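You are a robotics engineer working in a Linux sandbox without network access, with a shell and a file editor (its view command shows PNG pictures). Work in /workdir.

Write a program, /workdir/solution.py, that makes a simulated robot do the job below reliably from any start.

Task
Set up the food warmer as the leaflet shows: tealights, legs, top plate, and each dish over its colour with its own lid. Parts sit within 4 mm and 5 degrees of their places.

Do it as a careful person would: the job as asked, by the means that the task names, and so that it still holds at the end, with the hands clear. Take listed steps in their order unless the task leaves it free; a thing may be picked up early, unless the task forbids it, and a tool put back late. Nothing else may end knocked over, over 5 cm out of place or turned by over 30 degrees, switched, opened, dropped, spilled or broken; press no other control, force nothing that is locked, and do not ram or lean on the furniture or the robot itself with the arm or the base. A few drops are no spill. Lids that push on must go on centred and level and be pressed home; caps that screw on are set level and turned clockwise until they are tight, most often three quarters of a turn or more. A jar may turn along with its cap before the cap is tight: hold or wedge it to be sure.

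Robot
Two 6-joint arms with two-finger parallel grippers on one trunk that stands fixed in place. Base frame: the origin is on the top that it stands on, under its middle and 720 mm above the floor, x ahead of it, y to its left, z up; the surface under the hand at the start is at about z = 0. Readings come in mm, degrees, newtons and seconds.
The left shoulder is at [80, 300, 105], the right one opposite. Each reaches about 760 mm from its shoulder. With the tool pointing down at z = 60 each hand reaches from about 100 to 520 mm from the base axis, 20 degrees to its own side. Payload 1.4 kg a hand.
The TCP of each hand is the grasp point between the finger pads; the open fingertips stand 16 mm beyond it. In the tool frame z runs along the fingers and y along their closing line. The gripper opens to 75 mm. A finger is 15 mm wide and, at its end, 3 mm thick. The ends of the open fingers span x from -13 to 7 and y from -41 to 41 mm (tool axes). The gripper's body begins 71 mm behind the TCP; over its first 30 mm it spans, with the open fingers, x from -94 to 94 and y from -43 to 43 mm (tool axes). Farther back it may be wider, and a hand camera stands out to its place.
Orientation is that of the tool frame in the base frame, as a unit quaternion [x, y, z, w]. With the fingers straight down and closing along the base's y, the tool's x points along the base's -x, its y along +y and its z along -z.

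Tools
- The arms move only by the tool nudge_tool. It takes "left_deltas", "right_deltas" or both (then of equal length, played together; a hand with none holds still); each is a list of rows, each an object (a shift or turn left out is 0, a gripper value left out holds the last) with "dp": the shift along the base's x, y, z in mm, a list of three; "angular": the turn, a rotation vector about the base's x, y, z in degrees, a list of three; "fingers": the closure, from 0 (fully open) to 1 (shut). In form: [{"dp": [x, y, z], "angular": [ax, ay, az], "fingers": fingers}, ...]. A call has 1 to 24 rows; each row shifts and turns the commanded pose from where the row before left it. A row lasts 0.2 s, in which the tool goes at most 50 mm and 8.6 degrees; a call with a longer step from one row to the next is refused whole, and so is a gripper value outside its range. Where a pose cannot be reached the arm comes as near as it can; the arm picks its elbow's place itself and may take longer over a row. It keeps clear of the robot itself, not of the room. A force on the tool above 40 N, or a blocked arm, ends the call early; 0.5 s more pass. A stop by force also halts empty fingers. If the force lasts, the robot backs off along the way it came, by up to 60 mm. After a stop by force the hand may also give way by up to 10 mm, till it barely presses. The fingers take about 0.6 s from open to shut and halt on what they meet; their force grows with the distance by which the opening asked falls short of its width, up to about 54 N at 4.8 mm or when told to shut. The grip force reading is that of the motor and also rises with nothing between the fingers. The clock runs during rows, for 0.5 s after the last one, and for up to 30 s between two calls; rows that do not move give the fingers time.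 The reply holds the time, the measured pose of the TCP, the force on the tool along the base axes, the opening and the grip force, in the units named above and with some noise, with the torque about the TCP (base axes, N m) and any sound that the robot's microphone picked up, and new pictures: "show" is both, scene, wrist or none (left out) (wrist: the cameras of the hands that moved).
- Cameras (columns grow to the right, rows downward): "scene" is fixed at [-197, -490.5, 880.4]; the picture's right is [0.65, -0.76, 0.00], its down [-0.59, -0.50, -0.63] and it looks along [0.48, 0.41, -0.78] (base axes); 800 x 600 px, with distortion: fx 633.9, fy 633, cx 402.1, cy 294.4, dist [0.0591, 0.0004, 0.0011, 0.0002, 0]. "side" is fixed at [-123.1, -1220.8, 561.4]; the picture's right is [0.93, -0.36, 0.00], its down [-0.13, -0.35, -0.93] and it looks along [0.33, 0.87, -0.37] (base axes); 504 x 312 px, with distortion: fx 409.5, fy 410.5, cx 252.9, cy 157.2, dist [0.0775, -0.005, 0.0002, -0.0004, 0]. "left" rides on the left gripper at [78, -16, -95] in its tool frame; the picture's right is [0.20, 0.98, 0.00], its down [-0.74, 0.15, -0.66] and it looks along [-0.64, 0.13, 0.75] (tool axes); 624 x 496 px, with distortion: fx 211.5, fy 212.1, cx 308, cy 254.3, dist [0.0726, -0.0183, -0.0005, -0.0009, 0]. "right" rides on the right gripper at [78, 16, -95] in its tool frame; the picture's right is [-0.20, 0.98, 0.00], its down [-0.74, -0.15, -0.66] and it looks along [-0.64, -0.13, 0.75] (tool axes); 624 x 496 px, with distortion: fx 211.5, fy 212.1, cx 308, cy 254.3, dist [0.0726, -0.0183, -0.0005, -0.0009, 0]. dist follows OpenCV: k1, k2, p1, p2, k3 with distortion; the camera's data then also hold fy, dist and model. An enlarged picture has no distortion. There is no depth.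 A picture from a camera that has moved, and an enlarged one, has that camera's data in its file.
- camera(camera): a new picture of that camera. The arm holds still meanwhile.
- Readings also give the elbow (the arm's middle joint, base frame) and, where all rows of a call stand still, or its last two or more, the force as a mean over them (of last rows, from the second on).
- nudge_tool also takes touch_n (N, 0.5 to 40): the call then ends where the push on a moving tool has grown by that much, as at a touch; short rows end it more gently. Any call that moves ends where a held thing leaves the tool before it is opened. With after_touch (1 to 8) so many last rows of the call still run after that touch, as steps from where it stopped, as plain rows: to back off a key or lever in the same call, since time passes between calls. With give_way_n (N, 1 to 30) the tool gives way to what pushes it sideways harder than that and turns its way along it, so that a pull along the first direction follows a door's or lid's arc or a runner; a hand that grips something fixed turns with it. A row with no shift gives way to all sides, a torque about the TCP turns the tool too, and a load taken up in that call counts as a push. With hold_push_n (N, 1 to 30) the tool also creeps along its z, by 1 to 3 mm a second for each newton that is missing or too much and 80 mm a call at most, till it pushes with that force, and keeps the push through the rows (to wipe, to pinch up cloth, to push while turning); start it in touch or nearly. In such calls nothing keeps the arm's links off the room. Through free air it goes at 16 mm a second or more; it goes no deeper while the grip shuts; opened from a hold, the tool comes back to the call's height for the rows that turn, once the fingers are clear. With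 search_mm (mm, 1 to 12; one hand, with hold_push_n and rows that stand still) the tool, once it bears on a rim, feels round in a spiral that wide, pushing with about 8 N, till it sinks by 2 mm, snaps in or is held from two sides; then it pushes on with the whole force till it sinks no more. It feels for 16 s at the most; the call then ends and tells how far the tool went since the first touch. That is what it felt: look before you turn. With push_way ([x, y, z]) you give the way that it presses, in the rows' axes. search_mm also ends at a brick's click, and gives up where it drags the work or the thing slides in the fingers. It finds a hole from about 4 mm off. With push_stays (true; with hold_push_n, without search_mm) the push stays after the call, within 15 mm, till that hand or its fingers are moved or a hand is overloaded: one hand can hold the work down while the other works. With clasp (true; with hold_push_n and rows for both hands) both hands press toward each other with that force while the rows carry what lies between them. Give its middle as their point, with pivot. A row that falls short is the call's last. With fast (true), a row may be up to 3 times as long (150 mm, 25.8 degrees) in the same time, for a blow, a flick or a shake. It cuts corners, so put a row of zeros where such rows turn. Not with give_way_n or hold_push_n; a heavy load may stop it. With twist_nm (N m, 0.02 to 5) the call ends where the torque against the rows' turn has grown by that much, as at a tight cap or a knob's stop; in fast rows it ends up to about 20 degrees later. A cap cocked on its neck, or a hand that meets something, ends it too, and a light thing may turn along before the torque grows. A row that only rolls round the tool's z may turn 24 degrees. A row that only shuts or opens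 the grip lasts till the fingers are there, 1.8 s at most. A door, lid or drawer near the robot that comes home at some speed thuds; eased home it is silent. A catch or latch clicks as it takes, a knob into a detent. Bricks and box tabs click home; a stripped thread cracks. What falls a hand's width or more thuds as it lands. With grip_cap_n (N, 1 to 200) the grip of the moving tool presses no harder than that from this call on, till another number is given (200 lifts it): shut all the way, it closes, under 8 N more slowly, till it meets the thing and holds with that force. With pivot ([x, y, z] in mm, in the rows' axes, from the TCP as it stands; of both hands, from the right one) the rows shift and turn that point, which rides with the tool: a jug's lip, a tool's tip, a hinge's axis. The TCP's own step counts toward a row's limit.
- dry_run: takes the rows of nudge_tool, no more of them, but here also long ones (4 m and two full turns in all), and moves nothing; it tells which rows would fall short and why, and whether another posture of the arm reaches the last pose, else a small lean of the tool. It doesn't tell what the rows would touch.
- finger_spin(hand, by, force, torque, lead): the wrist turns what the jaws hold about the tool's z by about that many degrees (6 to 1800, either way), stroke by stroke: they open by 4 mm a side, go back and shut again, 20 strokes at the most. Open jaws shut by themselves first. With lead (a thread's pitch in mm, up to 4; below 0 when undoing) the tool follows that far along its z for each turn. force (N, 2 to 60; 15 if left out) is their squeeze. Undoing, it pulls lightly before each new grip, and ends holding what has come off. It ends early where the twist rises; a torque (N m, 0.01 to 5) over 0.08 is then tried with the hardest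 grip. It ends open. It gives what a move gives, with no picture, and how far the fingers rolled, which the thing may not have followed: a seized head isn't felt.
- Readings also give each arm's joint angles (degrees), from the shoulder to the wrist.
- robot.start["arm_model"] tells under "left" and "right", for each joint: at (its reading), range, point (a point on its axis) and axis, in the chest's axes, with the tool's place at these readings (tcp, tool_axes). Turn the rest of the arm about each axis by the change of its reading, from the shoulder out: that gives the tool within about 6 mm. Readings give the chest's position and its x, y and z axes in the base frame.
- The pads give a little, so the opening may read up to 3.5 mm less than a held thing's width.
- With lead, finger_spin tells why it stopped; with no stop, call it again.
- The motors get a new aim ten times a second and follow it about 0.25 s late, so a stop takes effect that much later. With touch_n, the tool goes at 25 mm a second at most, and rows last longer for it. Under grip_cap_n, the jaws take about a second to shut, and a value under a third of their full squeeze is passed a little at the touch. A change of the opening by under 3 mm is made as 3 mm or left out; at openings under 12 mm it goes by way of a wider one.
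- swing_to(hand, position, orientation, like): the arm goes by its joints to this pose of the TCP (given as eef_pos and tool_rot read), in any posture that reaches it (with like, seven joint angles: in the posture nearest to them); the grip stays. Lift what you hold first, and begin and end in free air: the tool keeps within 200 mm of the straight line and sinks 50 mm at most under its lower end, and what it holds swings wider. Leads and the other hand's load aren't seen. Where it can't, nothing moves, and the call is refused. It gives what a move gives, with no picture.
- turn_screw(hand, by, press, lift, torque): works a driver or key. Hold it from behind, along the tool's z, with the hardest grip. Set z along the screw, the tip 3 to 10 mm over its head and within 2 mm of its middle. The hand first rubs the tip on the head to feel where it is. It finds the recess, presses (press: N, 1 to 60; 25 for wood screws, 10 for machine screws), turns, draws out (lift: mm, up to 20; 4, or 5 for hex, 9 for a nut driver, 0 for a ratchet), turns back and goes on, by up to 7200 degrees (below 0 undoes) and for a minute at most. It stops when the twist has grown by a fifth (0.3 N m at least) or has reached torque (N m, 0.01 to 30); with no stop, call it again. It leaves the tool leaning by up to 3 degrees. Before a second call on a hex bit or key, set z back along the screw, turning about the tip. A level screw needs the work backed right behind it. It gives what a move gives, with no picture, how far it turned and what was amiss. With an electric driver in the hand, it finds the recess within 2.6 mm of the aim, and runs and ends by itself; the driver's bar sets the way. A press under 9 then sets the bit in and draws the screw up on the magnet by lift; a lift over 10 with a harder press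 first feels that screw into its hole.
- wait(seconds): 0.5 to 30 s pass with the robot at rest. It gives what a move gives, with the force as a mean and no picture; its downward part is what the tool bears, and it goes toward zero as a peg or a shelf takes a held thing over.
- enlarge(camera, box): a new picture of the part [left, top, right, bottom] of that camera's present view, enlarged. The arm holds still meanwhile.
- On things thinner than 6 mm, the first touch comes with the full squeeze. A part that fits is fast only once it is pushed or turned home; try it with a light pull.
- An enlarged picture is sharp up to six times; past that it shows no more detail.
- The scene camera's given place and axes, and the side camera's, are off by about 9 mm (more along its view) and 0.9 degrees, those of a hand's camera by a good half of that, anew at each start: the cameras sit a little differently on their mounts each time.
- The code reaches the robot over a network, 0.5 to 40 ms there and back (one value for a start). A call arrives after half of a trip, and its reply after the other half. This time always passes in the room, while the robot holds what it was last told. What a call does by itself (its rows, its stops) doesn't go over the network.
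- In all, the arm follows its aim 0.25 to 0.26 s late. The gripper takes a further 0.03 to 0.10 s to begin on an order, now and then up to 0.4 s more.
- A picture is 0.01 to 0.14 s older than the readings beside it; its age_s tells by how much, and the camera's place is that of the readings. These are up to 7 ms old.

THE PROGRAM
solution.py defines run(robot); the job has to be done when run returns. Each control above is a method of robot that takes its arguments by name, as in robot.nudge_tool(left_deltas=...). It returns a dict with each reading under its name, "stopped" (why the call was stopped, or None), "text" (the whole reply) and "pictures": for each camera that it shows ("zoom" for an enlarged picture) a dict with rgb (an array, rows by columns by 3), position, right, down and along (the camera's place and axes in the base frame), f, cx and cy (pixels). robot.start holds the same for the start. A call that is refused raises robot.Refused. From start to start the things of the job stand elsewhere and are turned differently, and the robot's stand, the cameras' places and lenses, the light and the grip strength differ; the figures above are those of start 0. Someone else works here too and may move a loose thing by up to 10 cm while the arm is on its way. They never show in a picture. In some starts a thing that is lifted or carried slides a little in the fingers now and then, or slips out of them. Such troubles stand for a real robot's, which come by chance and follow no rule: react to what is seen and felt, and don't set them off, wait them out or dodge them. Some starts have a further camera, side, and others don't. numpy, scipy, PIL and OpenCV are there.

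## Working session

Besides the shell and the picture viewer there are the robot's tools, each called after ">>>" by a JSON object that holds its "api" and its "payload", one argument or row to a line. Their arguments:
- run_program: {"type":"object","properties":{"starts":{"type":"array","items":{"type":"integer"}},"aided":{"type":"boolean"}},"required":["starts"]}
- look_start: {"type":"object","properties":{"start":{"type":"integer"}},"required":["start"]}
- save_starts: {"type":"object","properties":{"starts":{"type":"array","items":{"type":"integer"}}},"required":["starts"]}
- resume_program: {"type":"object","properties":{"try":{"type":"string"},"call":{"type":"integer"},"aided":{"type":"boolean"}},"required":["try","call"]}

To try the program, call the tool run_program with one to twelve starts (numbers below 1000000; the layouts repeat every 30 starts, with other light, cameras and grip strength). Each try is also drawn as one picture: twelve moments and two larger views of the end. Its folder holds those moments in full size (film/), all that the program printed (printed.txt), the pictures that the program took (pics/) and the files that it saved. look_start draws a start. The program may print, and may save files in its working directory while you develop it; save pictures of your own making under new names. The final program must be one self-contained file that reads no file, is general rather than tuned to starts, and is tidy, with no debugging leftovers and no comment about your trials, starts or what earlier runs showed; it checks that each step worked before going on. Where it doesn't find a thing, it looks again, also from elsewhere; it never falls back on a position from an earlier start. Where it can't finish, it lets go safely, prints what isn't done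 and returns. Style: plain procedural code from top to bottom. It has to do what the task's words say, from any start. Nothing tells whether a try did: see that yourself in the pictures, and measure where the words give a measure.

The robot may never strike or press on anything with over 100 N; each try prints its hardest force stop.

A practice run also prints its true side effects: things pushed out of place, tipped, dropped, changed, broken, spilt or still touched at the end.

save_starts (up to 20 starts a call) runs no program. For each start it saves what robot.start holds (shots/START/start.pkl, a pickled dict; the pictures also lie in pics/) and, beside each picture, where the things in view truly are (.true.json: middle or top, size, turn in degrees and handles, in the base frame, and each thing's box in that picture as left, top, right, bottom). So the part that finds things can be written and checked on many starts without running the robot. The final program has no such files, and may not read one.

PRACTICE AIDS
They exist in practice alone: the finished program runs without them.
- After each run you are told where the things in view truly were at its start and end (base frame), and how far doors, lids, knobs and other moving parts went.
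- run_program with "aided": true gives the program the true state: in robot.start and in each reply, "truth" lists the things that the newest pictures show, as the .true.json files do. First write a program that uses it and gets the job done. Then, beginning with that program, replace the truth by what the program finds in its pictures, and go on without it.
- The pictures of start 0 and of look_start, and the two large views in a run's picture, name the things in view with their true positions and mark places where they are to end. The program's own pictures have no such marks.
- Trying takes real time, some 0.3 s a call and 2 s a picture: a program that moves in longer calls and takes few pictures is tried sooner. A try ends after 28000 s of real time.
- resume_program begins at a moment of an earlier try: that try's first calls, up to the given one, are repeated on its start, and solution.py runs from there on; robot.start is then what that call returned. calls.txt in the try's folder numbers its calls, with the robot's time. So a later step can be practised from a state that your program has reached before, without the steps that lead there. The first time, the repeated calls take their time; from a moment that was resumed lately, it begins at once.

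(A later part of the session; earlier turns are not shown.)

```bash
cd /workdir && cat src/5_look.py src/6_job.py
```

```text
# ---------------------------------------------------------------------------------------------------- looking

# Posts from which a hand camera overlooks the board: radius, bearing, height and lean.
LOOKOUTS = [[(200, 0, 160), (200, -30, 160), (200, -60, 160), (380, -35, 150, 15)],
            [(260, 10, 160, 5), (300, -20, 170, 10), (300, -55, 170, 10), (160, -25, 160)]]


def photograph(job, side):
    forget_drift(job["arms"][side])
    return job["robot"].camera(camera=side)["pictures"][side]


def tour(job, lookouts):
    """Pictures from each hand at its lookouts. The other hand keeps out of the way meanwhile."""
    pictures = {}
    for side in SIDES:
        park(job, [other for other in SIDES if other != side])
        pictures[side] = []
        for post in [(200, 30, 160)] * (side == "right") + lookouts:
            go_to_post(job, side, *post)
            pictures[side].append(photograph(job, side))
    return pictures


def floor_for(job, thing):
    return job["board"]["T"][2, 3] + (PLATE_RAILS if thing["kind"] == "plate" else 0)


def survey(job):
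    """Finds the board and all parts, and how the cameras and the arms' readings are off."""
    arms, board = job["arms"], job["board"]
    pictures = {side: [] for side in SIDES}
    unlearnt = {side: {key: arm[key] for key in ("errors", "error_doubt", "mount")} for side, arm in arms.items()}
    for lookouts in LOOKOUTS:
        views = []
        for side, taken in tour(job, lookouts).items():
            pictures[side] += taken
            arms[side].update(unlearnt[side])
            arms[side]["cast"] = colour_cast([view_of(arms[side], picture) for picture in pictures[side]])
            calibrate_mount(arms[side], pictures[side])
            unlearnt[side] = {key: arms[side][key] for key in ("errors", "error_doubt")}
            views += [view_of(arms[side], picture) for picture in pictures[side]]
        for thing in job["things"]:
            thing["T"] = None
        board["T"], board["slack"] = next(iter(guesses(views, board, BOARD_TOP)), None), slack_for("board", ROUGH)
        if board["T"] is None:
            continue
        board["T"] = locate(arms, views, [board], (24, 18, 12, 8, 5, 3))[0][0]
        for thing in job["things"][1:]:
            support, T = find(views, thing, known(job), floor_for(job, thing))
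            if support > 0.45:
                thing["T"], thing["slack"] = T, slack_for(thing["kind"], ROUGH)
                if thing["kind"] == "base" and not read_marks(views, thing):
                    thing["T"] = None
        for side in SIDES:
            arms[side].update(unlearnt[side])
        for thing, T in zip(known(job), locate(arms, views, known(job), (24, 16, 10, 6, 3, 2))[0]):
            thing["T"], thing["home"], thing["seen"] = T, T, True
        if len(known(job)) == len(job["things"]):
            return


def look(job, sides, wanted=(), loose=None):
    """Brings all that shows in those hands' cameras up to date, and the wanted things with most care.

    A thing that is held, or the loose one that has just been let go, may be off in any way.
    """
    arms = job["arms"]
    views = [view_of(arms[side], photograph(job, side)) for side in sides]
    loose = loose or next((arms[side]["held"] for side in sides if arms[side]["held"]), None)
    things = known(job, loose)
    for view in views:
        view["in_front"] += [(gripper_shape(arm["opening"]), inv(view["tool"] @ view["mount"]) @ tool_of(arm))
                             for arm in arms.values() if arm is not view["arm"]]
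    hiding = [dict(view, in_front=view["in_front"] + [(loose["shape"], inv(view["tool"] @ view["mount"]) @ loose["T"])])
              if loose else view for view in views]
    unlearnt = {side: {key: arm[key] for key in ("errors", "error_doubt")} for side, arm in arms.items()}
    for last in (False, True):
        for thing in things:
            slack = FIXED if thing["kind"] == "board" else NEAR if thing in wanted else SETTLED
            thing["slack"] = slack_for(thing["kind"], slack)
        poses, shown, support = locate(arms, hiding, things, (14, 8, 5, 3, 2))
        moved = False
        for thing, amount, share in zip(things, shown, support):
            if not last and share < 0.5 and thing["kind"] != "board" and (amount > 12 or thing in wanted):
                others = [other for other in things if other is not thing]
                better, T = refit(hiding, thing, others, thing["T"], ROUGH)
                if better < 0.65:
                    better, T = find(hiding, thing, others, thing["T"][2, 3])
                if better > 0.65:
                    thing["T"], moved = keep_heading(thing, T), True
        if not moved:
            break
        for side in SIDES:
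            arms[side].update(unlearnt[side])
    for thing, T, amount, share in zip(things, poses, shown, support):
        thing["T"] = T
        if thing in wanted:
            thing["seen"] = amount > 5 and share > 0.4
    if loose:
        for view, fitted in zip(views, hiding):
            view["tool"] = fitted["tool"]
        start = carried_pose(job, loose) if holders(job, loose) else loose["T"]
        best = (0, start)
        for slack, handicap in ((GRIPPED, 0), (LOOSE, 0.08), (TUMBLED, 0.16)):
            if best[0] < 0.8:
                share, T = refit(views, loose, things, start, slack)
                best = max(best, (share - handicap, T), key=lambda entry: entry[0])
        loose["seen"], loose["T"] = best[0] > 0.35, best[1] if best[0] > 0.35 else start
        for side in holders(job, loose):
            arms[side]["in_hand"] = inv(tool_of(arms[side])) @ loose["T"]
    for thing in [*wanted, *[loose] * bool(loose)]:
        if not thing["seen"] and not holders(job, thing):
            raise RuntimeError(f"the {thing['name']} isn't where it was")


def keep_heading(thing, T):
    """T, turned end for end if that is nearer to how the thing stood."""
    return T @ spun(180) if T[:2, 0] @ thing["T"][:2, 0] < 0 else T


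def search(job, thing):
    """Looks for a lost thing from all lookouts."""
    for lookouts in LOOKOUTS:
        views = [view_of(job["arms"][side], picture) for side, taken in tour(job, lookouts).items() for picture in taken]
        others = known(job, thing)
        for other in others:
            other["slack"] = slack_for(other["kind"], FIXED if other["kind"] == "board" else SETTLED)
        locate(job["arms"], views, others, (12, 6, 3, 2))
        support, T = find(views, thing, others, floor_for(job, thing))
        if support > 0.5:
            thing["T"], thing["seen"] = keep_heading(thing, T), True
            return
    raise RuntimeError(f"the {thing['name']} is nowhere to be seen")


# ---------------------------------------------------------------------------------------------------- choosing grips

# How each part is held: its width there, the opening that passes over it, how far beside its middle, how high above
# its foot the fingertips end, the place along the fingers that meets it, and the squeeze. Last, how far above its
# seat it first meets what guides it.
GRIPS = {
    "tealight": {"width": 38, "open": 52, "beside": (0,), "cants": (0,), "tips": 5.5, "pad": 10, "force": 14, "guided": 5},
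    "leg": {"width": 14, "open": 32, "beside": (0,), "cants": (0,), "tips": 46, "pad": 0, "force": 30, "guided": 12},
    "plate": {"width": 9, "open": 36, "beside": HANDLES, "cants": range(-18, 19, 6), "tips": 20, "pad": 0, "force": 200, "guided": 15},
    "dish": {"width": 11, "open": 27, "beside": (40.3, -40.3), "cants": (-7,), "tips": 30, "pad": 12, "force": 30, "guided": 34},
    "lid": {"width": 21, "open": 40, "beside": (0,), "cants": (0,), "tips": 24, "pad": 3, "force": 22, "guided": 8},
}
HOVER = 6
# A tealight's ring is a close fit. It goes in with one edge dipped and is then slid along until that edge abuts.
DIP = pose((3.5, 0, 4.2), turn((0, -11, 0)))
LIFT_OFF = 20
ARM_RADIUS = 62


def grips_on(kind):
    """Leans, and for each the tool's pose in the part's frame."""
    grip = GRIPS[kind]
    for lean, cant, beside in product(range(0, 33, 4), grip["cants"], grip["beside"]):
        rotation = turn((cant * np.sign(beside), 0, 0)) @ turn((0, -lean, 0)) @ DOWN
        lowest = min((rotation @ (x, 0, FINGERTIP))[2] for x in FINGER[-1][1:3])
        place = (0, beside) - rotation[:2, 2] * grip["pad"]
        yield np.hypot(lean, cant - np.mean(grip["cants"])), pose((*place, grip["tips"] - lowest), rotation)


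def spins_of(kind):
    return spun(np.arange(0, 360, 6 if kind in ROUND else 180))


def entry_of(kind):
    return DIP if kind == "tealight" else np.eye(4)


def approach_height(kind):
    """How far above its grip the hand is clear of the part."""
    return max(block[-1] for block in BLOCKS[kind]) - GRIPS[kind]["tips"] + 10


def merit(job, arm, thing, tools, rise):
    """How well each tool pose suits the arm, there and that much higher: reach, room and an easy wrist."""
    spare = np.minimum(spare_at(arm, tools), spare_at(arm, raised(tools, rise)))
    heading = np.degrees(np.arctan2(-tools[:, 1, 0], -tools[:, 0, 0]))
    roll = np.abs((heading - azimuth(arm, tools) + 180) % 360 - 180)
    able = (spare > 2.5) & (roll < 100) & (tools[:, 1, 3] * arm["outward"] > 105 - abs(arm["foot"][1]))
    room = np.zeros(len(tools))
    if able.any():
        fingers, rest = hand_points(arm, GRIPS[thing["kind"]]["open"])
        fingers, rest = apply(tools[able], fingers), apply(tools[able], rest)
        room[able] = np.min([2 * room_around(job, known(job, thing), fingers, floors=False),
                             room_around(job, known(job, thing), rest),
                             norm(rest[..., :2] - arm["foot"], axis=-1).min(axis=-1) - ARM_RADIUS], axis=0)
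    ease = np.minimum(room, 8) + np.minimum(room, 25) / 8 + np.minimum(spare, 8) - (roll / 35) ** 2
    return np.where(able & (room > 3), ease, -np.inf)


def best_grip(job, side, thing, start, seat):
    """The merit and the pose on the thing of the hand's best grip for taking it from start to seat."""
    arm, kind = job["arms"][side], thing["kind"]
    climb = max(approach_height(kind), LIFT_OFF, (seat[2, 3] - start[2, 3] + 32) * (kind == "plate"))
    best = (-np.inf, None)
    for lean, grip in grips_on(kind):
        options = spins_of(kind) @ grip
        taking = merit(job, arm, thing, levelled(start) @ options, climb)
        setting = merit(job, arm, thing, seat @ spins_of(kind) @ entry_of(kind) @ grip, GRIPS[kind]["guided"] + HOVER + 8)
        total = taking + (setting if kind == "plate" else setting.max()) - (0.4 if seat[2, 3] < BOARD_TOP + 5 else 0.6) * lean
        if total.max() > best[0]:
            best = (total.max(), options[total.argmax()])
    return best


def free_spots(job, thing):
    """Places on the bare board where the thing can stand and both hands come near, the handiest first."""
    board = job["board"]["T"]
    points = np.mgrid[100:450:10, -200:201:10, 0:1].reshape(3, -1).T + (0, 0, board[2, 3])
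    taken = known(job, thing) + [dict(other, T=other["home"]) for other in known(job) if other["kind"] in ("leg", "plate")]
    room = gaps_to_blocks([other for other in taken if other["kind"] != "board"], points)[0].min(axis=0)
    room = np.minimum(room, 15 - distance_to_rectangle(*apply(inv(board), points).T[:2], *BOARD_HALF))
    room -= np.abs(thing["shape"]["points"][:, :2]).max()
    reach = np.max([norm(points[:, :2] - arm["foot"], axis=1) for arm in job["arms"].values()], axis=0)
    spots = []
    for i in np.argsort(reach - 2 * np.minimum(room, 45)):
        if room[i] > 20 and len(spots) < 4 and all(norm(points[i] - spot[:3, 3]) > 25 for spot in spots):
            spots.append(upright(*points[i], 90))
    return spots


def plan(job, thing):
    """The grips for the thing's next move, and a spot to hand it over at if no hand can bring it all the way."""
    seat = seat_of(job, thing)
    direct = {side: best_grip(job, side, thing, thing["T"], seat) for side in SIDES}
    if thing["kind"] == "plate":
        if all(grip is not None for _, grip in direct.values()):
            return {side: grip for side, (_, grip) in direct.items()}, None
        raise RuntimeError("the plate's handles are out of reach")
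    side = max(SIDES, key=lambda name: direct[name][0])
    options = [(direct[side][0], side, direct[side][1], None)]
    for spot in free_spots(job, thing) if direct[side][0] < 29 else []:
        onward = max(best_grip(job, side, thing, spot, seat)[0] for side in SIDES)
        for side in SIDES:
            worth, grip = best_grip(job, side, thing, thing["T"], spot)
            options.append((min(worth, onward) - 3, side, grip, spot))
    worth, side, grip, spot = max(options, key=lambda option: option[0])
    if worth == -np.inf:
        raise RuntimeError(f"no hand can get at the {thing['name']}")
    return {side: grip}, spot


# ---------------------------------------------------------------------------------------------------- the job

def seat_of(job, thing):
    """Where the thing belongs, on what bears it as that now stands."""
    if thing["kind"] == "plate":
        a, b = (apply(leg["T"], (0, 0, LEG_HEIGHT)) for leg in thing["rests_on"])
        return keep_heading(thing, upright(*(a + b) / 2, np.degrees(np.arctan2(b[0] - a[0], a[1] - b[1]))))
    support = levelled(thing["rests_on"][0]["T"])
    if thing["kind"] == "dish":
        support = keep_heading(job["base"], support)
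    return support @ pose(thing["offset"])


def seat_error(job, thing, seat):
    """How far the thing is from the seat: sideways, in height, and in angle."""
    miss = gap(keep_heading(thing, seat), thing["T"])
    return norm(miss[:2]), -miss[2], tilt_of(thing["T"]) if thing["kind"] in ROUND else norm(miss[3:])


def is_seated(job, thing, seat):
    beside, height, angle = seat_error(job, thing, seat)
    return thing["seen"] and beside < 3.2 and abs(height) < 2.5 and angle < 4


def hands_for(job, thing, T):
    """The poses of the hands that hold the thing, for it to be at T."""
    return {side: T @ inv(job["arms"][side]["in_hand"]) for side in holders(job, thing)}


def rise(job, sides, height):
    glide(job, {side: raised(tool_of(job["arms"][side]), height) for side in sides}, 6)


def pick(job, thing, grips):
    """Takes the thing with those grips and lifts it off."""
    kind, arms = thing["kind"], job["arms"]
    width = GRIPS[kind]["width"]
    park(job, [side for side in SIDES if side not in grips])
    set_fingers(job, grips, GRIPS[kind]["open"])

    def hands(height):
        return {side: raised(levelled(thing["T"]) @ grip, height) for side, grip in grips.items()}

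    expected = thing["T"]
    for side, goal in hands(approach_height(kind)).items():
        travel(job, {side: goal})
    look(job, grips, [thing])
    change = gap(thing["T"], expected)
    if norm(change[:3]) > 8 or norm(change[3:]) > 8:
        raise RuntimeError(f"the {thing['name']} has been moved")
    settle(job, hands(approach_height(kind) - 6), 1.5)
    settle(job, hands(0), 0.9)
    set_fingers(job, grips, 0, GRIPS[kind]["force"])
    if not all(width - 5 < arms[side]["opening"] < width + 4 for side in grips):
        set_fingers(job, grips, GRIPS[kind]["open"])
        rise(job, grips, approach_height(kind))
        raise RuntimeError(f"the fingers missed the {thing['name']}")
    for side in grips:
        if kind in ROUND:
            thing["T"] = thing["T"] @ spun(yaw_of(tool_of(arms[side])) + 180 - yaw_of(thing["T"]))
        arms[side]["held"], arms[side]["in_hand"] = thing, inv(tool_of(arms[side])) @ thing["T"]
    rise(job, grips, LIFT_OFF)
    look(job, grips)


def let_go(job, thing):
    """Opens the fingers and takes the hands up clear of the thing."""
    sides = holders(job, thing)
    for side in sides:
        job["arms"][side]["held"] = None
    set_fingers(job, sides, GRIPS[thing["kind"]]["open"])
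    rise(job, sides, min(approach_height(thing["kind"]), 26))


def put_down(job, thing, spot=None):
    """Brings the held thing to its seat, or to a spot on the board, lowers it in, and lets go."""
    kind, sides = thing["kind"], holders(job, thing)
    guided = GRIPS[kind]["guided"] if spot is None else 2
    supports = thing["rests_on"] if spot is None else []
    entry = entry_of(kind) if spot is None else np.eye(4)
    release = DISH_UNDER_RIM - GRIPS[kind]["tips"] if kind == "dish" and spot is None else 0
    spin = np.eye(4)

    def seat():
        return (seat_of(job, thing) if spot is None else spot) @ spin

    def over_seat(height):
        return raised(seat() @ entry, height)

    if len(sides) == 1:
        arm = job["arms"][sides[0]]
        worth = merit(job, arm, thing, seat() @ spins_of(kind) @ entry @ inv(arm["in_hand"]), guided + HOVER)
        if worth.max() == -np.inf:
            raise RuntimeError(f"the {thing['name']} can't be set down as it is held")
        spin = spins_of(kind)[worth.argmax()]
    travel(job, hands_for(job, thing, over_seat(guided + HOVER + 2)))
    for _ in range(4):
        for _ in range(4):
            look(job, sides, supports)
            miss = gap(over_seat(guided + HOVER), thing["T"])
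            if norm(miss * (1, 1, 0.3, 0.6, 0.6, 0.6)) < 2.5:
                break
            settle(job, hands_for(job, thing, over_seat(guided + HOVER)), 1.2)
        settle(job, hands_for(job, thing, over_seat(guided + 2)))
        if kind == "dish" and spot is None:
            push_along(job, hands_for(job, thing, over_seat(release + 12)), DOWNWARD, 5, 8)
        short = push_along(job, hands_for(job, thing, over_seat(release)), DOWNWARD, 2, guided * (entry is not DIP))
        if short < (2.8 if release == 0 else 8):
            break
        glide(job, hands_for(job, thing, over_seat(guided + HOVER)), 6)
    else:
        raise RuntimeError(f"the {thing['name']} won't go in")
    if entry is DIP:
        way = -seat()[:3, 0]
        push_along(job, hands_for(job, thing, pose(5.5 * way) @ over_seat(max(short, 0))), way, 1.8, 0)
    let_go(job, thing)
    thing["T"] = seat() if entry is DIP else upright(*thing["T"][:2, 3], seat()[2, 3], yaw_of(thing["T"]))
    look(job, sides, supports, loose=thing)
    if is_seated(job, thing, seat()):
        thing["T"] = upright(*thing["T"][:2, 3], seat()[2, 3], yaw_of(thing["T"]))


def install(job, thing):
    """Tries until the thing is seen to sit in its place. Tells whether it does."""
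    spot = None
    for _ in range(8):
        try:
            if not holders(job, thing):
                if not thing["seen"]:
                    search(job, thing)
                if is_seated(job, thing, seat_of(job, thing)):
                    return True
                grips, spot = plan(job, thing)
                pick(job, thing, grips)
            put_down(job, thing, spot)
        except (RuntimeError, job["robot"].Refused) as trouble:
            print(f"{thing['name']}: {trouble}")
    return not holders(job, thing) and is_seated(job, thing, seat_of(job, thing))


def assign_places(job):
    """Notes for each part what bears it and where, and returns the parts in the leaflet's order."""
    def every(kind):
        return [thing for thing in job["things"] if thing["kind"] == kind]

    def nearest_first(things, places):
        """Pairs the parts with places on the base: the one farthest to the left goes to the leftmost place."""
        places = sorted(places, key=lambda y: -apply(base["T"], (0, y, 0))[1])
        return zip(sorted(things, key=lambda thing: -thing["T"][1, 3]), places)

    base, plate = job["base"], every("plate")[0]
    order = []
    for kind, places in (("tealight", BAYS), ("leg", SLOTS)):
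        for thing, y in list(nearest_first(every(kind), places))[::-1]:
            thing.update(rests_on=[base], offset=(0, y, BASE_TOP))
            order.append(thing)
    plate["rests_on"] = every("leg")
    dishes, lids = [], []
    for colour, y in zip(base["colour"], BAYS):
        dish, lid = (next(thing for thing in every(kind) if thing["colour"] == colour) for kind in ("dish", "lid"))
        dish.update(rests_on=[plate], offset=(0, y, PLATE_THICKNESS - DISH_UNDER_RIM))
        lid.update(rests_on=[dish], offset=(0, 0, DISH_HEIGHT - LID_SKIRT))
        dishes.append(dish)
        lids.append(lid)
    return order + [plate] + dishes + lids


def new_job(robot):
    things = [new_thing(kind, kind) for kind in ("board", "base", "plate")]
    things += [new_thing(f"{colour} {kind}", kind, colour) for kind in ("dish", "lid") for colour in COLOURS]
    things += [new_thing(f"{kind} {n + 1}", kind) for kind, count in (("leg", 2), ("tealight", 3)) for n in range(count)]
    return {"robot": robot, "arms": {side: new_arm(robot.start, side) for side in SIDES},
            "things": things, "board": things[0], "base": things[1]}


def run(robot):
    job = new_job(robot)
    survey(job)
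    missing = [thing["name"] for thing in job["things"] if thing["T"] is None]
    if missing:
        print("Nothing is set up. Not found: " + ", ".join(missing))
        return
    to_do = assign_places(job)
    while to_do and install(job, to_do[0]):
        to_do.pop(0)
    park(job, SIDES)
    print("Not done: " + ", ".join(thing["name"] for thing in to_do) if to_do else "The food warmer is set up.")
```

```bash
cd /workdir && cat src/dev.py lg.sh crops.py fake.py; ls runs runs/015_start2 runs/015_start2/film
```

```text
# ==== development instrumentation ====
import os, pickle, time, traceback
np.set_printoptions(precision=1, suppress=True, linewidth=220)
_log = open("log.txt", "w"); _raw = open("raw.pkl", "wb")
_S = {"call": 0, "reply": None, "pics": [], "job": None}
def log(*a):
    print(f"[{_S['call']}]", *a, file=_log, flush=True)
_print = print
def print(*a, **k):
    _print(*a, **k)
    if not k:
        _print(f"[{_S['call']}] !!!!", *a, file=_log, flush=True)
def log(*a):
    _print(f"[{_S['call']}]", *a, file=_log, flush=True)
def _p(T):
    return f"{T[:3,3]} yaw {yaw_of(T):.1f} tilt {tilt_of(T):.1f}"
class _Proxy:
    def __init__(s, robot):
        s.r = robot; s.start = robot.start; s.Refused = robot.Refused
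    def nudge_tool(s, **k):
        _S["call"] += 1
        rep = s.r.nudge_tool(**k)
        for side in SIDES:
            rows = k.get(side + "_deltas")
            if rows:
                d = np.sum([r.get("dp", [0, 0, 0]) for r in rows], axis=0); a = np.sum([r.get("angular", [0, 0, 0]) for r in rows], axis=0)
                before = read_tool(_S["reply"] or s.start, side); got = gap(read_tool(rep, side), before)
                log(f"   .{side[0]} n{len(rows)} cmd {np.r_[d,a].astype(float)} got {got} at {np.array(rep[side+'_eef_pos'])} F {np.array(rep[side+'_wrist_force'])} op {rep[side+'_opening']} g {rep[side+'_gripper_force']} t {rep['t']}")
        extra = [l for l in rep["text"].split("\n") if not l.startswith(("t:", "left_", "right_", "chest", "left joints allow", "right joints allow"))]
        if rep["stopped"] or extra: log("   STOP/TEXT", rep["stopped"], extra)
        _S["reply"] = rep
        pickle.dump((_S["call"], k, {a: b for a, b in rep.items() if a not in ("pictures", "text")}), _raw); _raw.flush()
        return rep
    def camera(s, **k):
        _S["call"] += 1
        rep = s.r.camera(**k)
        _S["pics"].append((_S["call"], k["camera"], rep["pictures"][k["camera"]], rep.get("truth")))
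        return rep
def overlay(job, side, picture, k=2):
    arm = job["arms"][side]; view = view_of(arm, picture); cam = view["tool"] @ view["mount"]
    things = known(job)
    e = expected_edges(view, [(t["shape"], inv(cam) @ t["T"]) for t in things] + view["in_front"], len(things) + 1)
    im = cv2.resize((255 * (view["rgb"] / 255.) ** 0.7).astype(np.uint8), None, fx=k, fy=k, interpolation=cv2.INTER_CUBIC)
    if e is not None:
        off, cl = match_edges(view, e, np.full(len(e["index"]), 3.0))
        for p, o, c in zip(e["pixels"], off, cl):
            cv2.circle(im, (int((p[0] + .5) * k * 8 - 4), int((p[1] + .5) * k * 8 - 4)), 8, (0, 255, 255) if c > .3 and abs(o) < 1.2 else (255, 0, 255), -1, cv2.LINE_AA, 3)
    return im
def _dump(job, name, extra=None):
    os.makedirs("states", exist_ok=True)
    pickle.dump(({k: v for k, v in job.items() if k != "robot"}, extra), open(f"states/{_S['call']:04d}_{name}.pkl", "wb"))
def _truth(thing, truth):
    name = {"dish": f"{thing['colour']} dish", "lid": f"{thing['colour']} dish lid", "leg": "warmer leg", "plate": "top plate", "base": "warmer base", "tealight": "tealight"}.get(thing["kind"])
    truth = truth.get("things", []) if isinstance(truth, dict) else truth or []
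    c = [t for t in truth if t["name"] == name]
    if not c: return ""
    t = min(c, key=lambda t: norm(np.array(t["centre"]) - thing["T"][:3, 3]))
    return f"TRUE {t['centre'][:2]} foot {t['foot_top_z'][0]} yaw {t['yaw']} tilt {t['tilt']}"
_look, _refit, _locate = look, refit, locate
def refit(views, thing, others, T, slack):
    r = _refit(views, thing, others, T, slack)
    if _S.get("in_look"): log(f"      refit {thing['name']} slack {slack[0]} support {r[0]:.2f} change {gap(r[1], T)}")
    return r
def locate(arms, views, things, reaches):
    before = [true_pose(v["arm"], v["read"]) for v in views]
    r = _locate(arms, views, things, reaches)
    log("      locate cam change", *[gap(v["tool"], b) for v, b in zip(views[:2], before)], " ".join(f"{t['name'].replace(' ','')}:{a:.0f}/{b:.2f}" for t, a, b in zip(things, r[1], r[2]) if a > 3))
    return r
def look(job, sides, wanted=(), loose=None, **k):
    _dump(job, "look", (list(sides), [t["name"] for t in wanted], loose and loose["name"]))
    n = len(_S["pics"]); before = {t["name"]: t["T"] for t in known(job)}; t0 = time.process_time(); _S["in_look"] = True
    try:
        return _look(job, sides, wanted, loose, **k)
    finally:
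        _S["in_look"] = False
        truth = _S["pics"][-1][3]
        for t in [*wanted, *([loose] if loose else []), *[job["arms"][s]["held"] for s in list(sides)[:1] if job["arms"][s]["held"]]]:
            log(f"   look {t['name']} {_p(t['T'])} change {gap(t['T'], before[t['name']])} {_truth(t, truth)} cpu {time.process_time()-t0:.1f}")
        os.makedirs("ov", exist_ok=True)
        for call, side, picture, _ in _S["pics"][n:]:
            cv2.imwrite(f"ov/{call:04d}_{side}.jpg", overlay(job, side, picture)[..., ::-1], [1, 88])
        del _S["pics"][:]
def _wrap(name, describe):
    inner = globals()[name]
    def outer(job, *a, **k):
        log(name.upper(), describe(job, *a, **k))
        r = inner(job, *a, **k)
        if name == "survey":
            _dump(job, "survey")
            for t in known(job): log("   ", t["name"], _p(t["T"]))
            for arm in job["arms"].values(): log("   errors", arm["errors"], "mount", gap(arm["mount"], arm["read_mount"]), "cast", arm["cast"] * 10)
        if name == "settle":
            log("   settled", *[gap(g, tool_of(job["arms"][s])) for s, g in a[0].items()])
        if name == "install": log("INSTALLED", a[0]["name"], r)
        return r
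    globals()[name] = outer
def _hand(job, s, T):
    arm = job["arms"][s]
    return f"{s} at {T[:3,3]} lean {np.degrees(np.arccos(min(-T[2,2],1))):.0f} roll {(np.degrees(np.arctan2(-T[1,0],-T[0,0]))-azimuth(arm,T)+180)%360-180:.0f}"
_wrap("survey", lambda job: "")
_wrap("search", lambda job, t: (_dump(job, "search", t["name"]), t["name"])[1])
_wrap("install", lambda job, t: t["name"])
_wrap("settle", lambda job, g, *a: "")
_wrap("pick", lambda job, t, grips: t["name"] + " " + "; ".join(_hand(job, s, levelled(t["T"]) @ g) for s, g in grips.items()))
_wrap("put_down", lambda job, t, spot=None: t["name"] + (" spot " + _p(spot) if spot is not None else " seat " + _p(seat_of(job, t))))
_wrap("let_go", lambda job, t: t["name"] + " " + _p(t["T"]) + " " + "; ".join(_hand(job, s, tool_of(job["arms"][s])) for s in holders(job, t)))
_seated = is_seated
def is_seated(job, thing, seat):
    r = _seated(job, thing, seat); e = seat_error(job, thing, seat)
    if e[0] < 30: log("   seated?", thing["name"], r, np.array(e))
    return r
_run = run
def run(robot):
    try:
        _run(_Proxy(robot))
    except Exception:
        log(traceback.format_exc()); _print(traceback.format_exc()[-600:])
#!/bin/bash
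# lg.sh run from to [grep]
f=$(ls -d runs/$1*)/log.txt
awk -v a=$2 -v b=$3 '{n=substr($1,2)+0; if(n>=a&&n<=b) print}' $f | grep -E "${4:-.}" | grep -v "SETTLE " | sed -E 's/ +/ /g; s/\[ /[/g; s/ cpu.*//; s/ t [0-9.]+$//; s/-0\. /0 /g; s/\. / /g; s/\.\]/]/g' | cut -c1-${5:-190}
import sys,cv2,glob,numpy as np
run=sys.argv[1];box=[int(v) for v in sys.argv[2].split(',')];cols=int(sys.argv[3]);ims=[]
for n in sys.argv[4:]:
    f=glob.glob(f'runs/{run}*/ov/{int(n):04d}_*.jpg')[0];im=cv2.imread(f)[box[1]:box[3],box[0]:box[2]].copy()
    cv2.putText(im,n,(5,25),0,0.8,(0,255,255),2);ims.append(im)
while len(ims)%cols: ims.append(np.zeros_like(ims[0]))
im=np.vstack([np.hstack(ims[i:i+cols]) for i in range(0,len(ims),cols)])
k=min(1,1500/im.shape[1]);cv2.imwrite('tmp/c.png',cv2.resize(im,None,fx=k,fy=k,interpolation=cv2.INTER_AREA))
"""Kinematic stand-in for testing planning and motion without pictures."""
import pickle,sys,time,numpy as np,core
from core import *
np.set_printoptions(precision=1,suppress=True,linewidth=200)
class Fake:
    class Refused(Exception): pass
    def __init__(s,n):
        s.start=pickle.load(open(f'shots/{n}/start.pkl','rb'));s.T={k:read_tool(s.start,k) for k in SIDES};s.op={k:75 for k in SIDES};s.calls=0;s.rows=0;s.minspare=99;s.width=0
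    def nudge_tool(s,left_deltas=None,right_deltas=None,**o):
        s.calls+=1
        for k,rows in(('left',left_deltas),('right',right_deltas)):
            if rows: assert len(rows)<=24; s.rows+=len(rows)
            for r in rows or []:
                st=np.r_[r.get('dp',[0,0,0]),r.get('angular',[0,0,0])];assert norm(st[:3])<=50 and norm(st[3:])<=8.6
                s.T[k]=shifted(s.T[k],st)
                sp=posture(job['arms'][k],s.T[k])[1]
                if sp<0.5: print('   LOW SPARE',k,sp,s.T[k][:3,3])
                if 'fingers' in r: s.op[k]=max(75*(1-r['fingers']),s.width if r['fingers']==1 else 0)
        rep={'stopped':None,'text':''}
        for k in SIDES: rep[k+'_eef_pos']=s.T[k][:3,3];rep[k+'_tool_rot']=Rotation.from_matrix(s.T[k][:3,:3]).as_quat();rep[k+'_opening']=s.op[k]
        return rep
W={'board':(331,-60,8,0),'base':(241,-190,8,0),'plate':(406,-190,20,0),'red dish':(221,185,8,0),'yellow dish':(346,205,8,0),'green dish':(271,315,8,0),
'red lid':(331,-450,8,0),'yellow lid':(445,-450,8,0),'green lid':(217,-450,8,0),'tealight 1':(473,40,8,0),'tealight 2':(473,112,8,0),'tealight 3':(371,325,8,0),'leg 1':(441,215,8,90),'leg 2':(441,338,8,90)}
def desc(arm,T):
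    head=np.degrees(np.arctan2(-T[1,0],-T[0,0]))
    return f"{arm['side']} at {T[:3,3]} lean {np.degrees(np.arccos(min(1,-T[2,2]))):.0f} roll {(head-azimuth(arm,T)+180)%360-180:.0f} spare {spare_at(arm,T):.1f}"
if __name__=='__main__':
    robot=Fake(0);job=new_job(robot)
    for t in job['things']: t['T']=t['home']=upright(*W[t['name']]);t['seen']=True
    job['base']['colour']=list(COLOURS)
    for a in sys.argv[1:]:
        n,x,y,yaw=a.split(',');t=next(t for t in job['things'] if t['name']==n);t['T']=upright(float(x),float(y),t['T'][2,3],float(yaw))
    core.look=lambda *a,**k:None
    sf=core.set_fingers
    def set_fingers(job,sides,opening,force=200):
        if opening==0: robot.width=GRIPS[cur['kind']]['width']
        sf(job,sides,opening,force)
        if opening==0 or any(abs(job['arms'][s]['read'][2,3]-last.get(s,0))>=0 and flag for s in sides):
            for s in sides:
                arm=job['arms'][s];T=tool_of(arm);f,r=hand_points(arm,GRIPS[cur['kind']]['open'])
                print('   ','grip' if opening==0 else 'free',desc(arm,T),'room',room_around(job,known(job,cur),apply(T,f),False).round(0),room_around(job,known(job,cur),apply(T,r)).round(0))
    core.set_fingers=set_fingers
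    lg=core.let_go;flag=False;last={}
    def let_go(job,t):
        global flag;flag=True;lg(job,t);flag=False
    core.let_go=let_go
    bg=core.best_grip;pl=core.plan
    def plan(job,t):
        print('    direct',[round(bg(job,s,t,t['T'],seat_of(job,t))[0],1) for s in SIDES]);return pl(job,t)
    core.plan=plan
    park(job,SIDES)
    for cur in assign_places(job):
        t=time.time();ok=install(job,cur);print(cur['name'],ok,robot.calls,robot.rows,round(time.time()-t,1))
        if not ok: break
runs:
003_start2
004_start2
005_start2
005_start3
005_start9
006_start0
007_start0
008_start0
008_start2
009_start0
010_start0
011_start0
012_start0
013_start0
013_start2
014_start0
014_start2
015_start2
015_start3

runs/015_start2:
calls.txt
film
film.png
log.txt
ov
pics
printed.txt
raw.pkl
solution.py
states

runs/015_start2/film:
00_0s.png
01_60s.png
02_87s.png
03_126s.png
04_176s.png
05_244s.png
06_302s.png
07_425s.png
08_589s.png
09_763s.png
10_848s.png
11_975s.png
```

View /workdir/runs/015_start2/film.png

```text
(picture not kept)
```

View /workdir/start0/pics/000_scene.png

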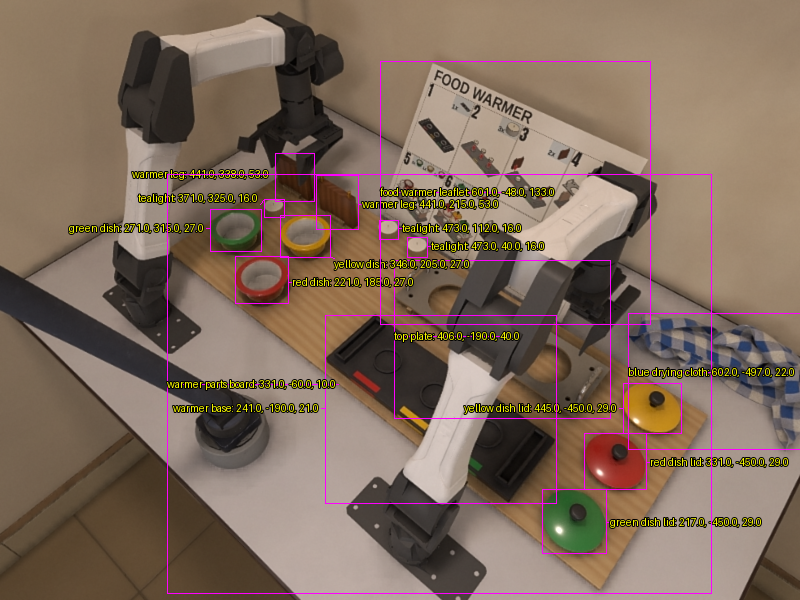

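```bash
cd /workdir && ./lg.sh 014_start0 322 346 . 200 | grep -v locate | head -70
```

```text
[322] .l n3 cmd [0 0 0 0 0 0] got [0.2 -0.1 1.1 -0.3 0.2 0 ] at [239.8 -30.5 115.9] F [2.9 -1.5 -0.2] op 35.4 g 0.2
[322] .r n3 cmd [0 0 0 0 0 0] got [0.1 0.1 0 0 0 -0.3] at [212.4 -425.8 157.7] F [-0.5 0.5 0.1] op 35.4 g 0.0
[323] .l n18 cmd [166.3 13.9 -14.3 -17.9 -12.9 1.8] got [166.1 13.3 -12 -18.1 -13.2 1.8] at [405.9 -17.2 103.9] F [0.6 -1 0.7] op 35.4 g 0.0
[324] .l n3 cmd [1 0.8 -14.3 0.5 0.1 -0.1] got [1.1 0.1 -12.3 0.1 0.2 0 ] at [407 -17.1 91.6] F [0 -0.2 0.9] op 35.4 g 0.0
[325] .r n22 cmd [195.5 64.5 -69.1 -2.6 -7.4 40 ] got [193.7 64.5 -69 -2.7 -7.6 39.7] at [406.1 -361.3 88.7] F [-1.6 0.6 -0.5] op 35.4 g 0.0
[326] .r n2 cmd [1.5 0.3 -4.4 0.1 0.1 0.5] got [2.4 0.8 -4 0 0 0.3] at [408.5 -360.5 84.7] F [-1.1 -0.7 -0.7] op 35.4 g 0.1
[328] look plate [409.4 -189.1 20.1] yaw 0.1 tilt 0.0 change [0.4 0 0 0 0 -0.1] TRUE [406.0, -190.0] foot 20.0 yaw -90.0 tilt 0
[329] .l n3 cmd [1.1 -0.5 -7.2 0.1 -0.2 0.3] got [1.1 -0.8 -5.9 0 -0.1 -0.1] at [408.2 -17.7 85.5] F [0.1 -0.4 1 ] op 35.4 g 0.1
[329] .r n3 cmd [-0.5 0.5 -5.8 0 -0.3 0.3] got [0.4 -0.8 -5.2 -0.1 0 0.2] at [408.9 -361.3 79.5] F [-0.2 -0.1 -0.5] op 35.4 g 0.0
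[330] .l n2 cmd [-0.2 0.8 -3.1 0 0 0 ] got [-0.7 0.6 -3.8 0.1 0.1 0.1] at [407.5 -17.1 81.7] F [-0.3 -0.2 0.3] op 35.4 g 0.0
[330] .r n2 cmd [-1.7 0.7 -1 0 0 0 ] got [-1.4 0.4 -2.6 0 0.1 0 ] at [407.5 -360.9 76.9] F [0.9 -0.3 0.3] op 35.4 g 0.1
[330] settled [0.5 0.2 0.7 0.4 -0.3 0.2] [-0.4 0.3 1.6 0.2 -0.3 0.2]
[331] .l n5 cmd [0.5 0.2 -23.4 0.4 -0.3 0.2] got [1.3 1.2 -22 0.5 -0.9 0.3] at [408.8 -15.9 59.7] F [0.2 0.8 0.5] op 35.4 g 0.1
[331] .r n5 cmd [-0.7 0.4 -22.4 0.2 -0.3 0.2] got [-1.2 0.5 -20.4 0.2 -0.5 0.4] at [406.3 -360.4 56.5] F [-0.7 -1 0.2] op 35.4 g 0.1
[332] .l n2 cmd [-0.8 -1 -1.4 0 0 0 ] got [-1.6 -0.1 -3.2 0.1 0.2 0 ] at [407.2 -16 56.5] F [0.6 1.1 0 ] op 35.4 g 0.1
[332] .r n2 cmd [0.5 -0.1 -2 0 0 0 ] got [0 -0.4 -1.3 0 -0.1 0 ] at [406.3 -360.8 55.2] F [0.1 0.3 -0.3] op 35.4 g 0.1
[333] .l n2 cmd [0.8 -0.9 1.8 0 0 0 ] got [0.5 -0.2 0.2 0 0.1 0 ] at [407.7 -16.2 56.7] F [-2 1 -0.6] op 35.4 g 0.1
[333] .r n2 cmd [0.5 0.3 -0.7 0 0 0 ] got [0.5 0.6 -0.4 0 0 0 ] at [406.8 -360.2 54.8] F [-0.4 -0.8 0.9] op 35.4 g 0.1
[334] .l n2 cmd [0.3 -0.7 1.6 0 0 0 ] got [1.4 -1.5 1.6 -0.1 -0.2 0 ] at [409.1 -17.7 58.3] F [-1.4 1.1 0 ] op 35.4 g 0.0
[334] .r n2 cmd [0 -0.3 -0.3 0 0 0 ] got [-0.1 -0.2 -1.6 0 0.2 0 ] at [406.7 -360.4 53.2] F [-1.7 0.2 0.1] op 35.4 g 0.0
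[335] .l n2 cmd [-1.1 0.8 0 0 0 0 ] got [0 0.2 0 0 0 0 ] at [409.1 -17.5 58.3] F [-0.8 -0.1 -0.2] op 35.4 g 0.0
[335] .r n2 cmd [0.1 -0.1 1.3 0 0 0 ] got [-0.1 -0.1 0.3 0 0.1 0 ] at [406.6 -360.5 53.5] F [-1.9 -0.3 -0.2] op 35.4 g 0.0
[336] .l n2 cmd [-1.1 0.6 0 0 0 0 ] got [-1.3 0.7 -1.3 0.2 0.2 0 ] at [407.8 -16.8 57 ] F [1 -1.3 0.1] op 35.4 g 0.0
[336] .r n2 cmd [0.2 0 1.1 0 0 0 ] got [-0.1 0.2 0.2 0.1 0 0 ] at [406.5 -360.3 53.7] F [-1.5 0.1 -0.6] op 35.4 g 0.0
[336] settled [0.2 -0.1 1.3 -0.3 0.2 -0.1] [0.3 -0.2 0.9 -0.1 -0.1 -0.1]
[337] .l n3 cmd [0 0 0 0 0 0] got [-0.1 -0.4 -0.5 -0.3 0.2 0.3] at [407.7 -17.2 56.5] F [0.7 -1.6 0 ] op 7.5 g 54.2
[337] .r n3 cmd [0 0 0 0 0 0] got [1.1 0.2 -0.2 0 -0.3 0.1] at [407.6 -360.1 53.5] F [0.7 -0.1 0.3] op 7.5 g 54.1
[338] .l n5 cmd [-0.2 -0.4 19.5 -0.3 0.2 0.3] got [-1.8 0.5 14.7 0.4 0.8 0.1] at [405.9 -16.7 71.2] F [-0.5 0.5 -2 ] op 7.5 g 54.0
[338] .r n5 cmd [1.4 0.2 19.8 0 -0.3 0.1] got [-1.5 0.7 14.5 0.2 0.9 0 ] at [406.1 -359.4 68 ] F [0.2 0 -1.4] op 7.5 g 53.7
[340] refit plate slack 1 support 0.74 change [-0.8 0.1 0.5 0 0.4 0.4]
[340] refit plate slack 3 support 0.74 change [-0.8 0.1 0.6 0 0.4 0.4]
[340] refit plate slack 8 support 0.75 change [-0.8 0.1 0.6 0 0.4 0.4]
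[340] look plate [406.2 -188.4 35.1] yaw 0.4 tilt 1.2 change [-0.9 0.1 0.4 0 0.4 0.3] TRUE [404.0, -188.0] foot 33.0 yaw -90.0 tilt 1
[340] PUT_DOWN plate seat [244.2 -189.1 96.9] yaw -0.1 tilt 0.0
[341] .l n13 cmd [-164 0 84.5 0.6 -0.1 -0.3] got [-86.7 -0.4 89.5 0 -0.2 -0.4] at [319.2 -17.1 160.7] F [0.7 0.2 -0.5] op 0.0 g 41.5
[341] .r n13 cmd [-164.6 0.7 85.2 0.3 -0.4 -0.4] got [-72.6 -2.5 88 -0.4 -3 -2.2] at [333.5 -361.9 156 ] F [0.3 -0.2 -0.6] op 7.5 g 54.4
[341] STOP/TEXT stopped in row 8 (left hand): the held thing left the tool; the commanded pose is now the measured one ['stopped in row 8 (left hand): the held thing left the tool; the commanded pose 
[341] !!!! plate: the plate slipped out
[341] PUT_DOWN plate seat [244.2 -189.1 96.9] yaw -0.1 tilt 0.0
[342] .r n10 cmd [-90.3 2.5 2.7 0.5 1.7 1.8] got [-65.9 -1.9 4.4 -0.2 -4.4 -5 ] at [267.6 -363.8 160.4] F [4.1 -0.8 -0.7] op 8.1 g 53.9
[343] .r n5 cmd [-24.5 4.4 -7.8 0.7 6 6.8] got [-14.7 -1 -7.6 -1.3 3.6 4.7] at [252.9 -364.8 152.8] F [5.1 -3.1 1.2] op 9.9 g 53.9
[344] refit leg 2 slack 8 support 0.00 change [0 0 0 0 0 0]
[344] refit leg 2 slack 8 support 0.07 change [-1.1 -0.8 0 0 0 -0.8]
[344] refit leg 2 slack 8 support 0.06 change [0 -2.9 0 0 0 -0.7]
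[344] refit leg 2 slack 8 support 0.00 change [0 0 0 0 0 0]
[344] refit plate slack 1 support 0.10 change [1.5 -0.1 0.6 -0.3 -0.7 0.6]
[344] refit plate slack 3 support 0.09 change [2.7 -0.2 0.6 0.1 0.1 0.5]
[344] refit plate slack 8 support 0.78 change [37.5 -13.7 -28.6 -11.1 -12.2 -8.8]
[344] look leg 1 [244 -346.7 21.9] yaw -180.0 tilt 0.0 change [-0.1 0.8 0 0 0 -0.2] TRUE [240.0, -348.0] foot 22.0 yaw -90.0 tilt 0
[344] look leg 2 [244.4 -30.8 21.9] yaw 179.7 tilt 0.0 change [0 0 0 0 0 0] TRUE [240.0, -32.0] foot 22.0 yaw -90.0 tilt 0
[344] look plate [303.2 -211.3 85.6] yaw -9.6 tilt 20.3 change [41.5 -15.3 -29.1 -11.5 -12.8 -9.2] TRUE [296.0, -207.0] foot 34.0 yaw -103.0 tilt 20
[344] !!!! plate: the leg 2 isn't where it was
[344] PUT_DOWN plate seat [244.2 -188.8 96.9] yaw -0.1 tilt 0.0
[344] !!!! plate: the plate can't be set down as it is held
[344] PUT_DOWN plate seat [244.2 -188.8 96.9] yaw -0.1 tilt 0.0
[344] !!!! plate: the plate can't be set down as it is held
[344] PUT_DOWN plate seat [244.2 -188.8 96.9] yaw -0.1 tilt 0.0
[344] !!!! plate: the plate can't be set down as it is held
[344] PUT_DOWN plate seat [244.2 -188.8 96.9] yaw -0.1 tilt 0.0
[344] !!!! plate: the plate can't be set down as it is held
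[344] PUT_DOWN plate seat [244.2 -188.8 96.9] yaw -0.1 tilt 0.0
[344] !!!! plate: the plate can't be set down as it is held
[344] PUT_DOWN plate seat [244.2 -188.8 96.9] yaw -0.1 tilt 0.0
[344] !!!! plate: the plate can't be set down as it is held
[344] INSTALLED plate False
[345] .l n24 cmd [17.8 238.6 0.3 10.9 4.8 4.9] got [19.5 237.1 0.4 10.9 4.8 4.8] at [338.7 220 161.1] F [1.7 -0.7 0.9] op 0.0 g 41.5
[346] .l n17 cmd [-80.5 111.1 -0.8 5.1 7.2 3.5] got [-80.8 111.9 -0.6 4.9 6.8 3.2] at [257.9 331.9 160.5] F [1.6 0.4 0.7] op 0.0 g 41.9
```

```bash
cd /workdir && for r in 015_start2 015_start3; do ./lg.sh $r 0 999 "INSTALLED|!!!!|seated.*False|SEARCH|STOP" 150; done; cat runs/015_start2/printed.txt | tail -5
```

```text
[98] INSTALLED tealight 3 True
[169] seated? tealight 2 False [2.8 3.3 3.9]
[169] seated? tealight 2 False [2.8 3.3 3.9]
[204] INSTALLED tealight 2 True
[239] INSTALLED tealight 1 True
[297] INSTALLED leg 2 True
[346] INSTALLED leg 1 True
[392] INSTALLED plate True
[434] INSTALLED red dish True
[507] INSTALLED yellow dish True
[567] INSTALLED green dish True
[597] INSTALLED red lid True
[632] INSTALLED yellow lid True
[637] !!!! green lid: the green lid has been moved
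[670] INSTALLED green lid True
[671] !!!! The food warmer is set up.
[86] INSTALLED tealight 3 True
[150] INSTALLED tealight 2 True
[188] INSTALLED tealight 1 True
[240] INSTALLED leg 2 True
[272] INSTALLED leg 1 True
[341] INSTALLED plate True
[379] INSTALLED red dish True
[451] INSTALLED yellow dish True
[516] INSTALLED green dish True
[548] INSTALLED red lid True
[586] INSTALLED yellow lid True
[619] INSTALLED green lid True
[620] !!!! The food warmer is set up.
green lid: the green lid has been moved
The food warmer is set up.
```

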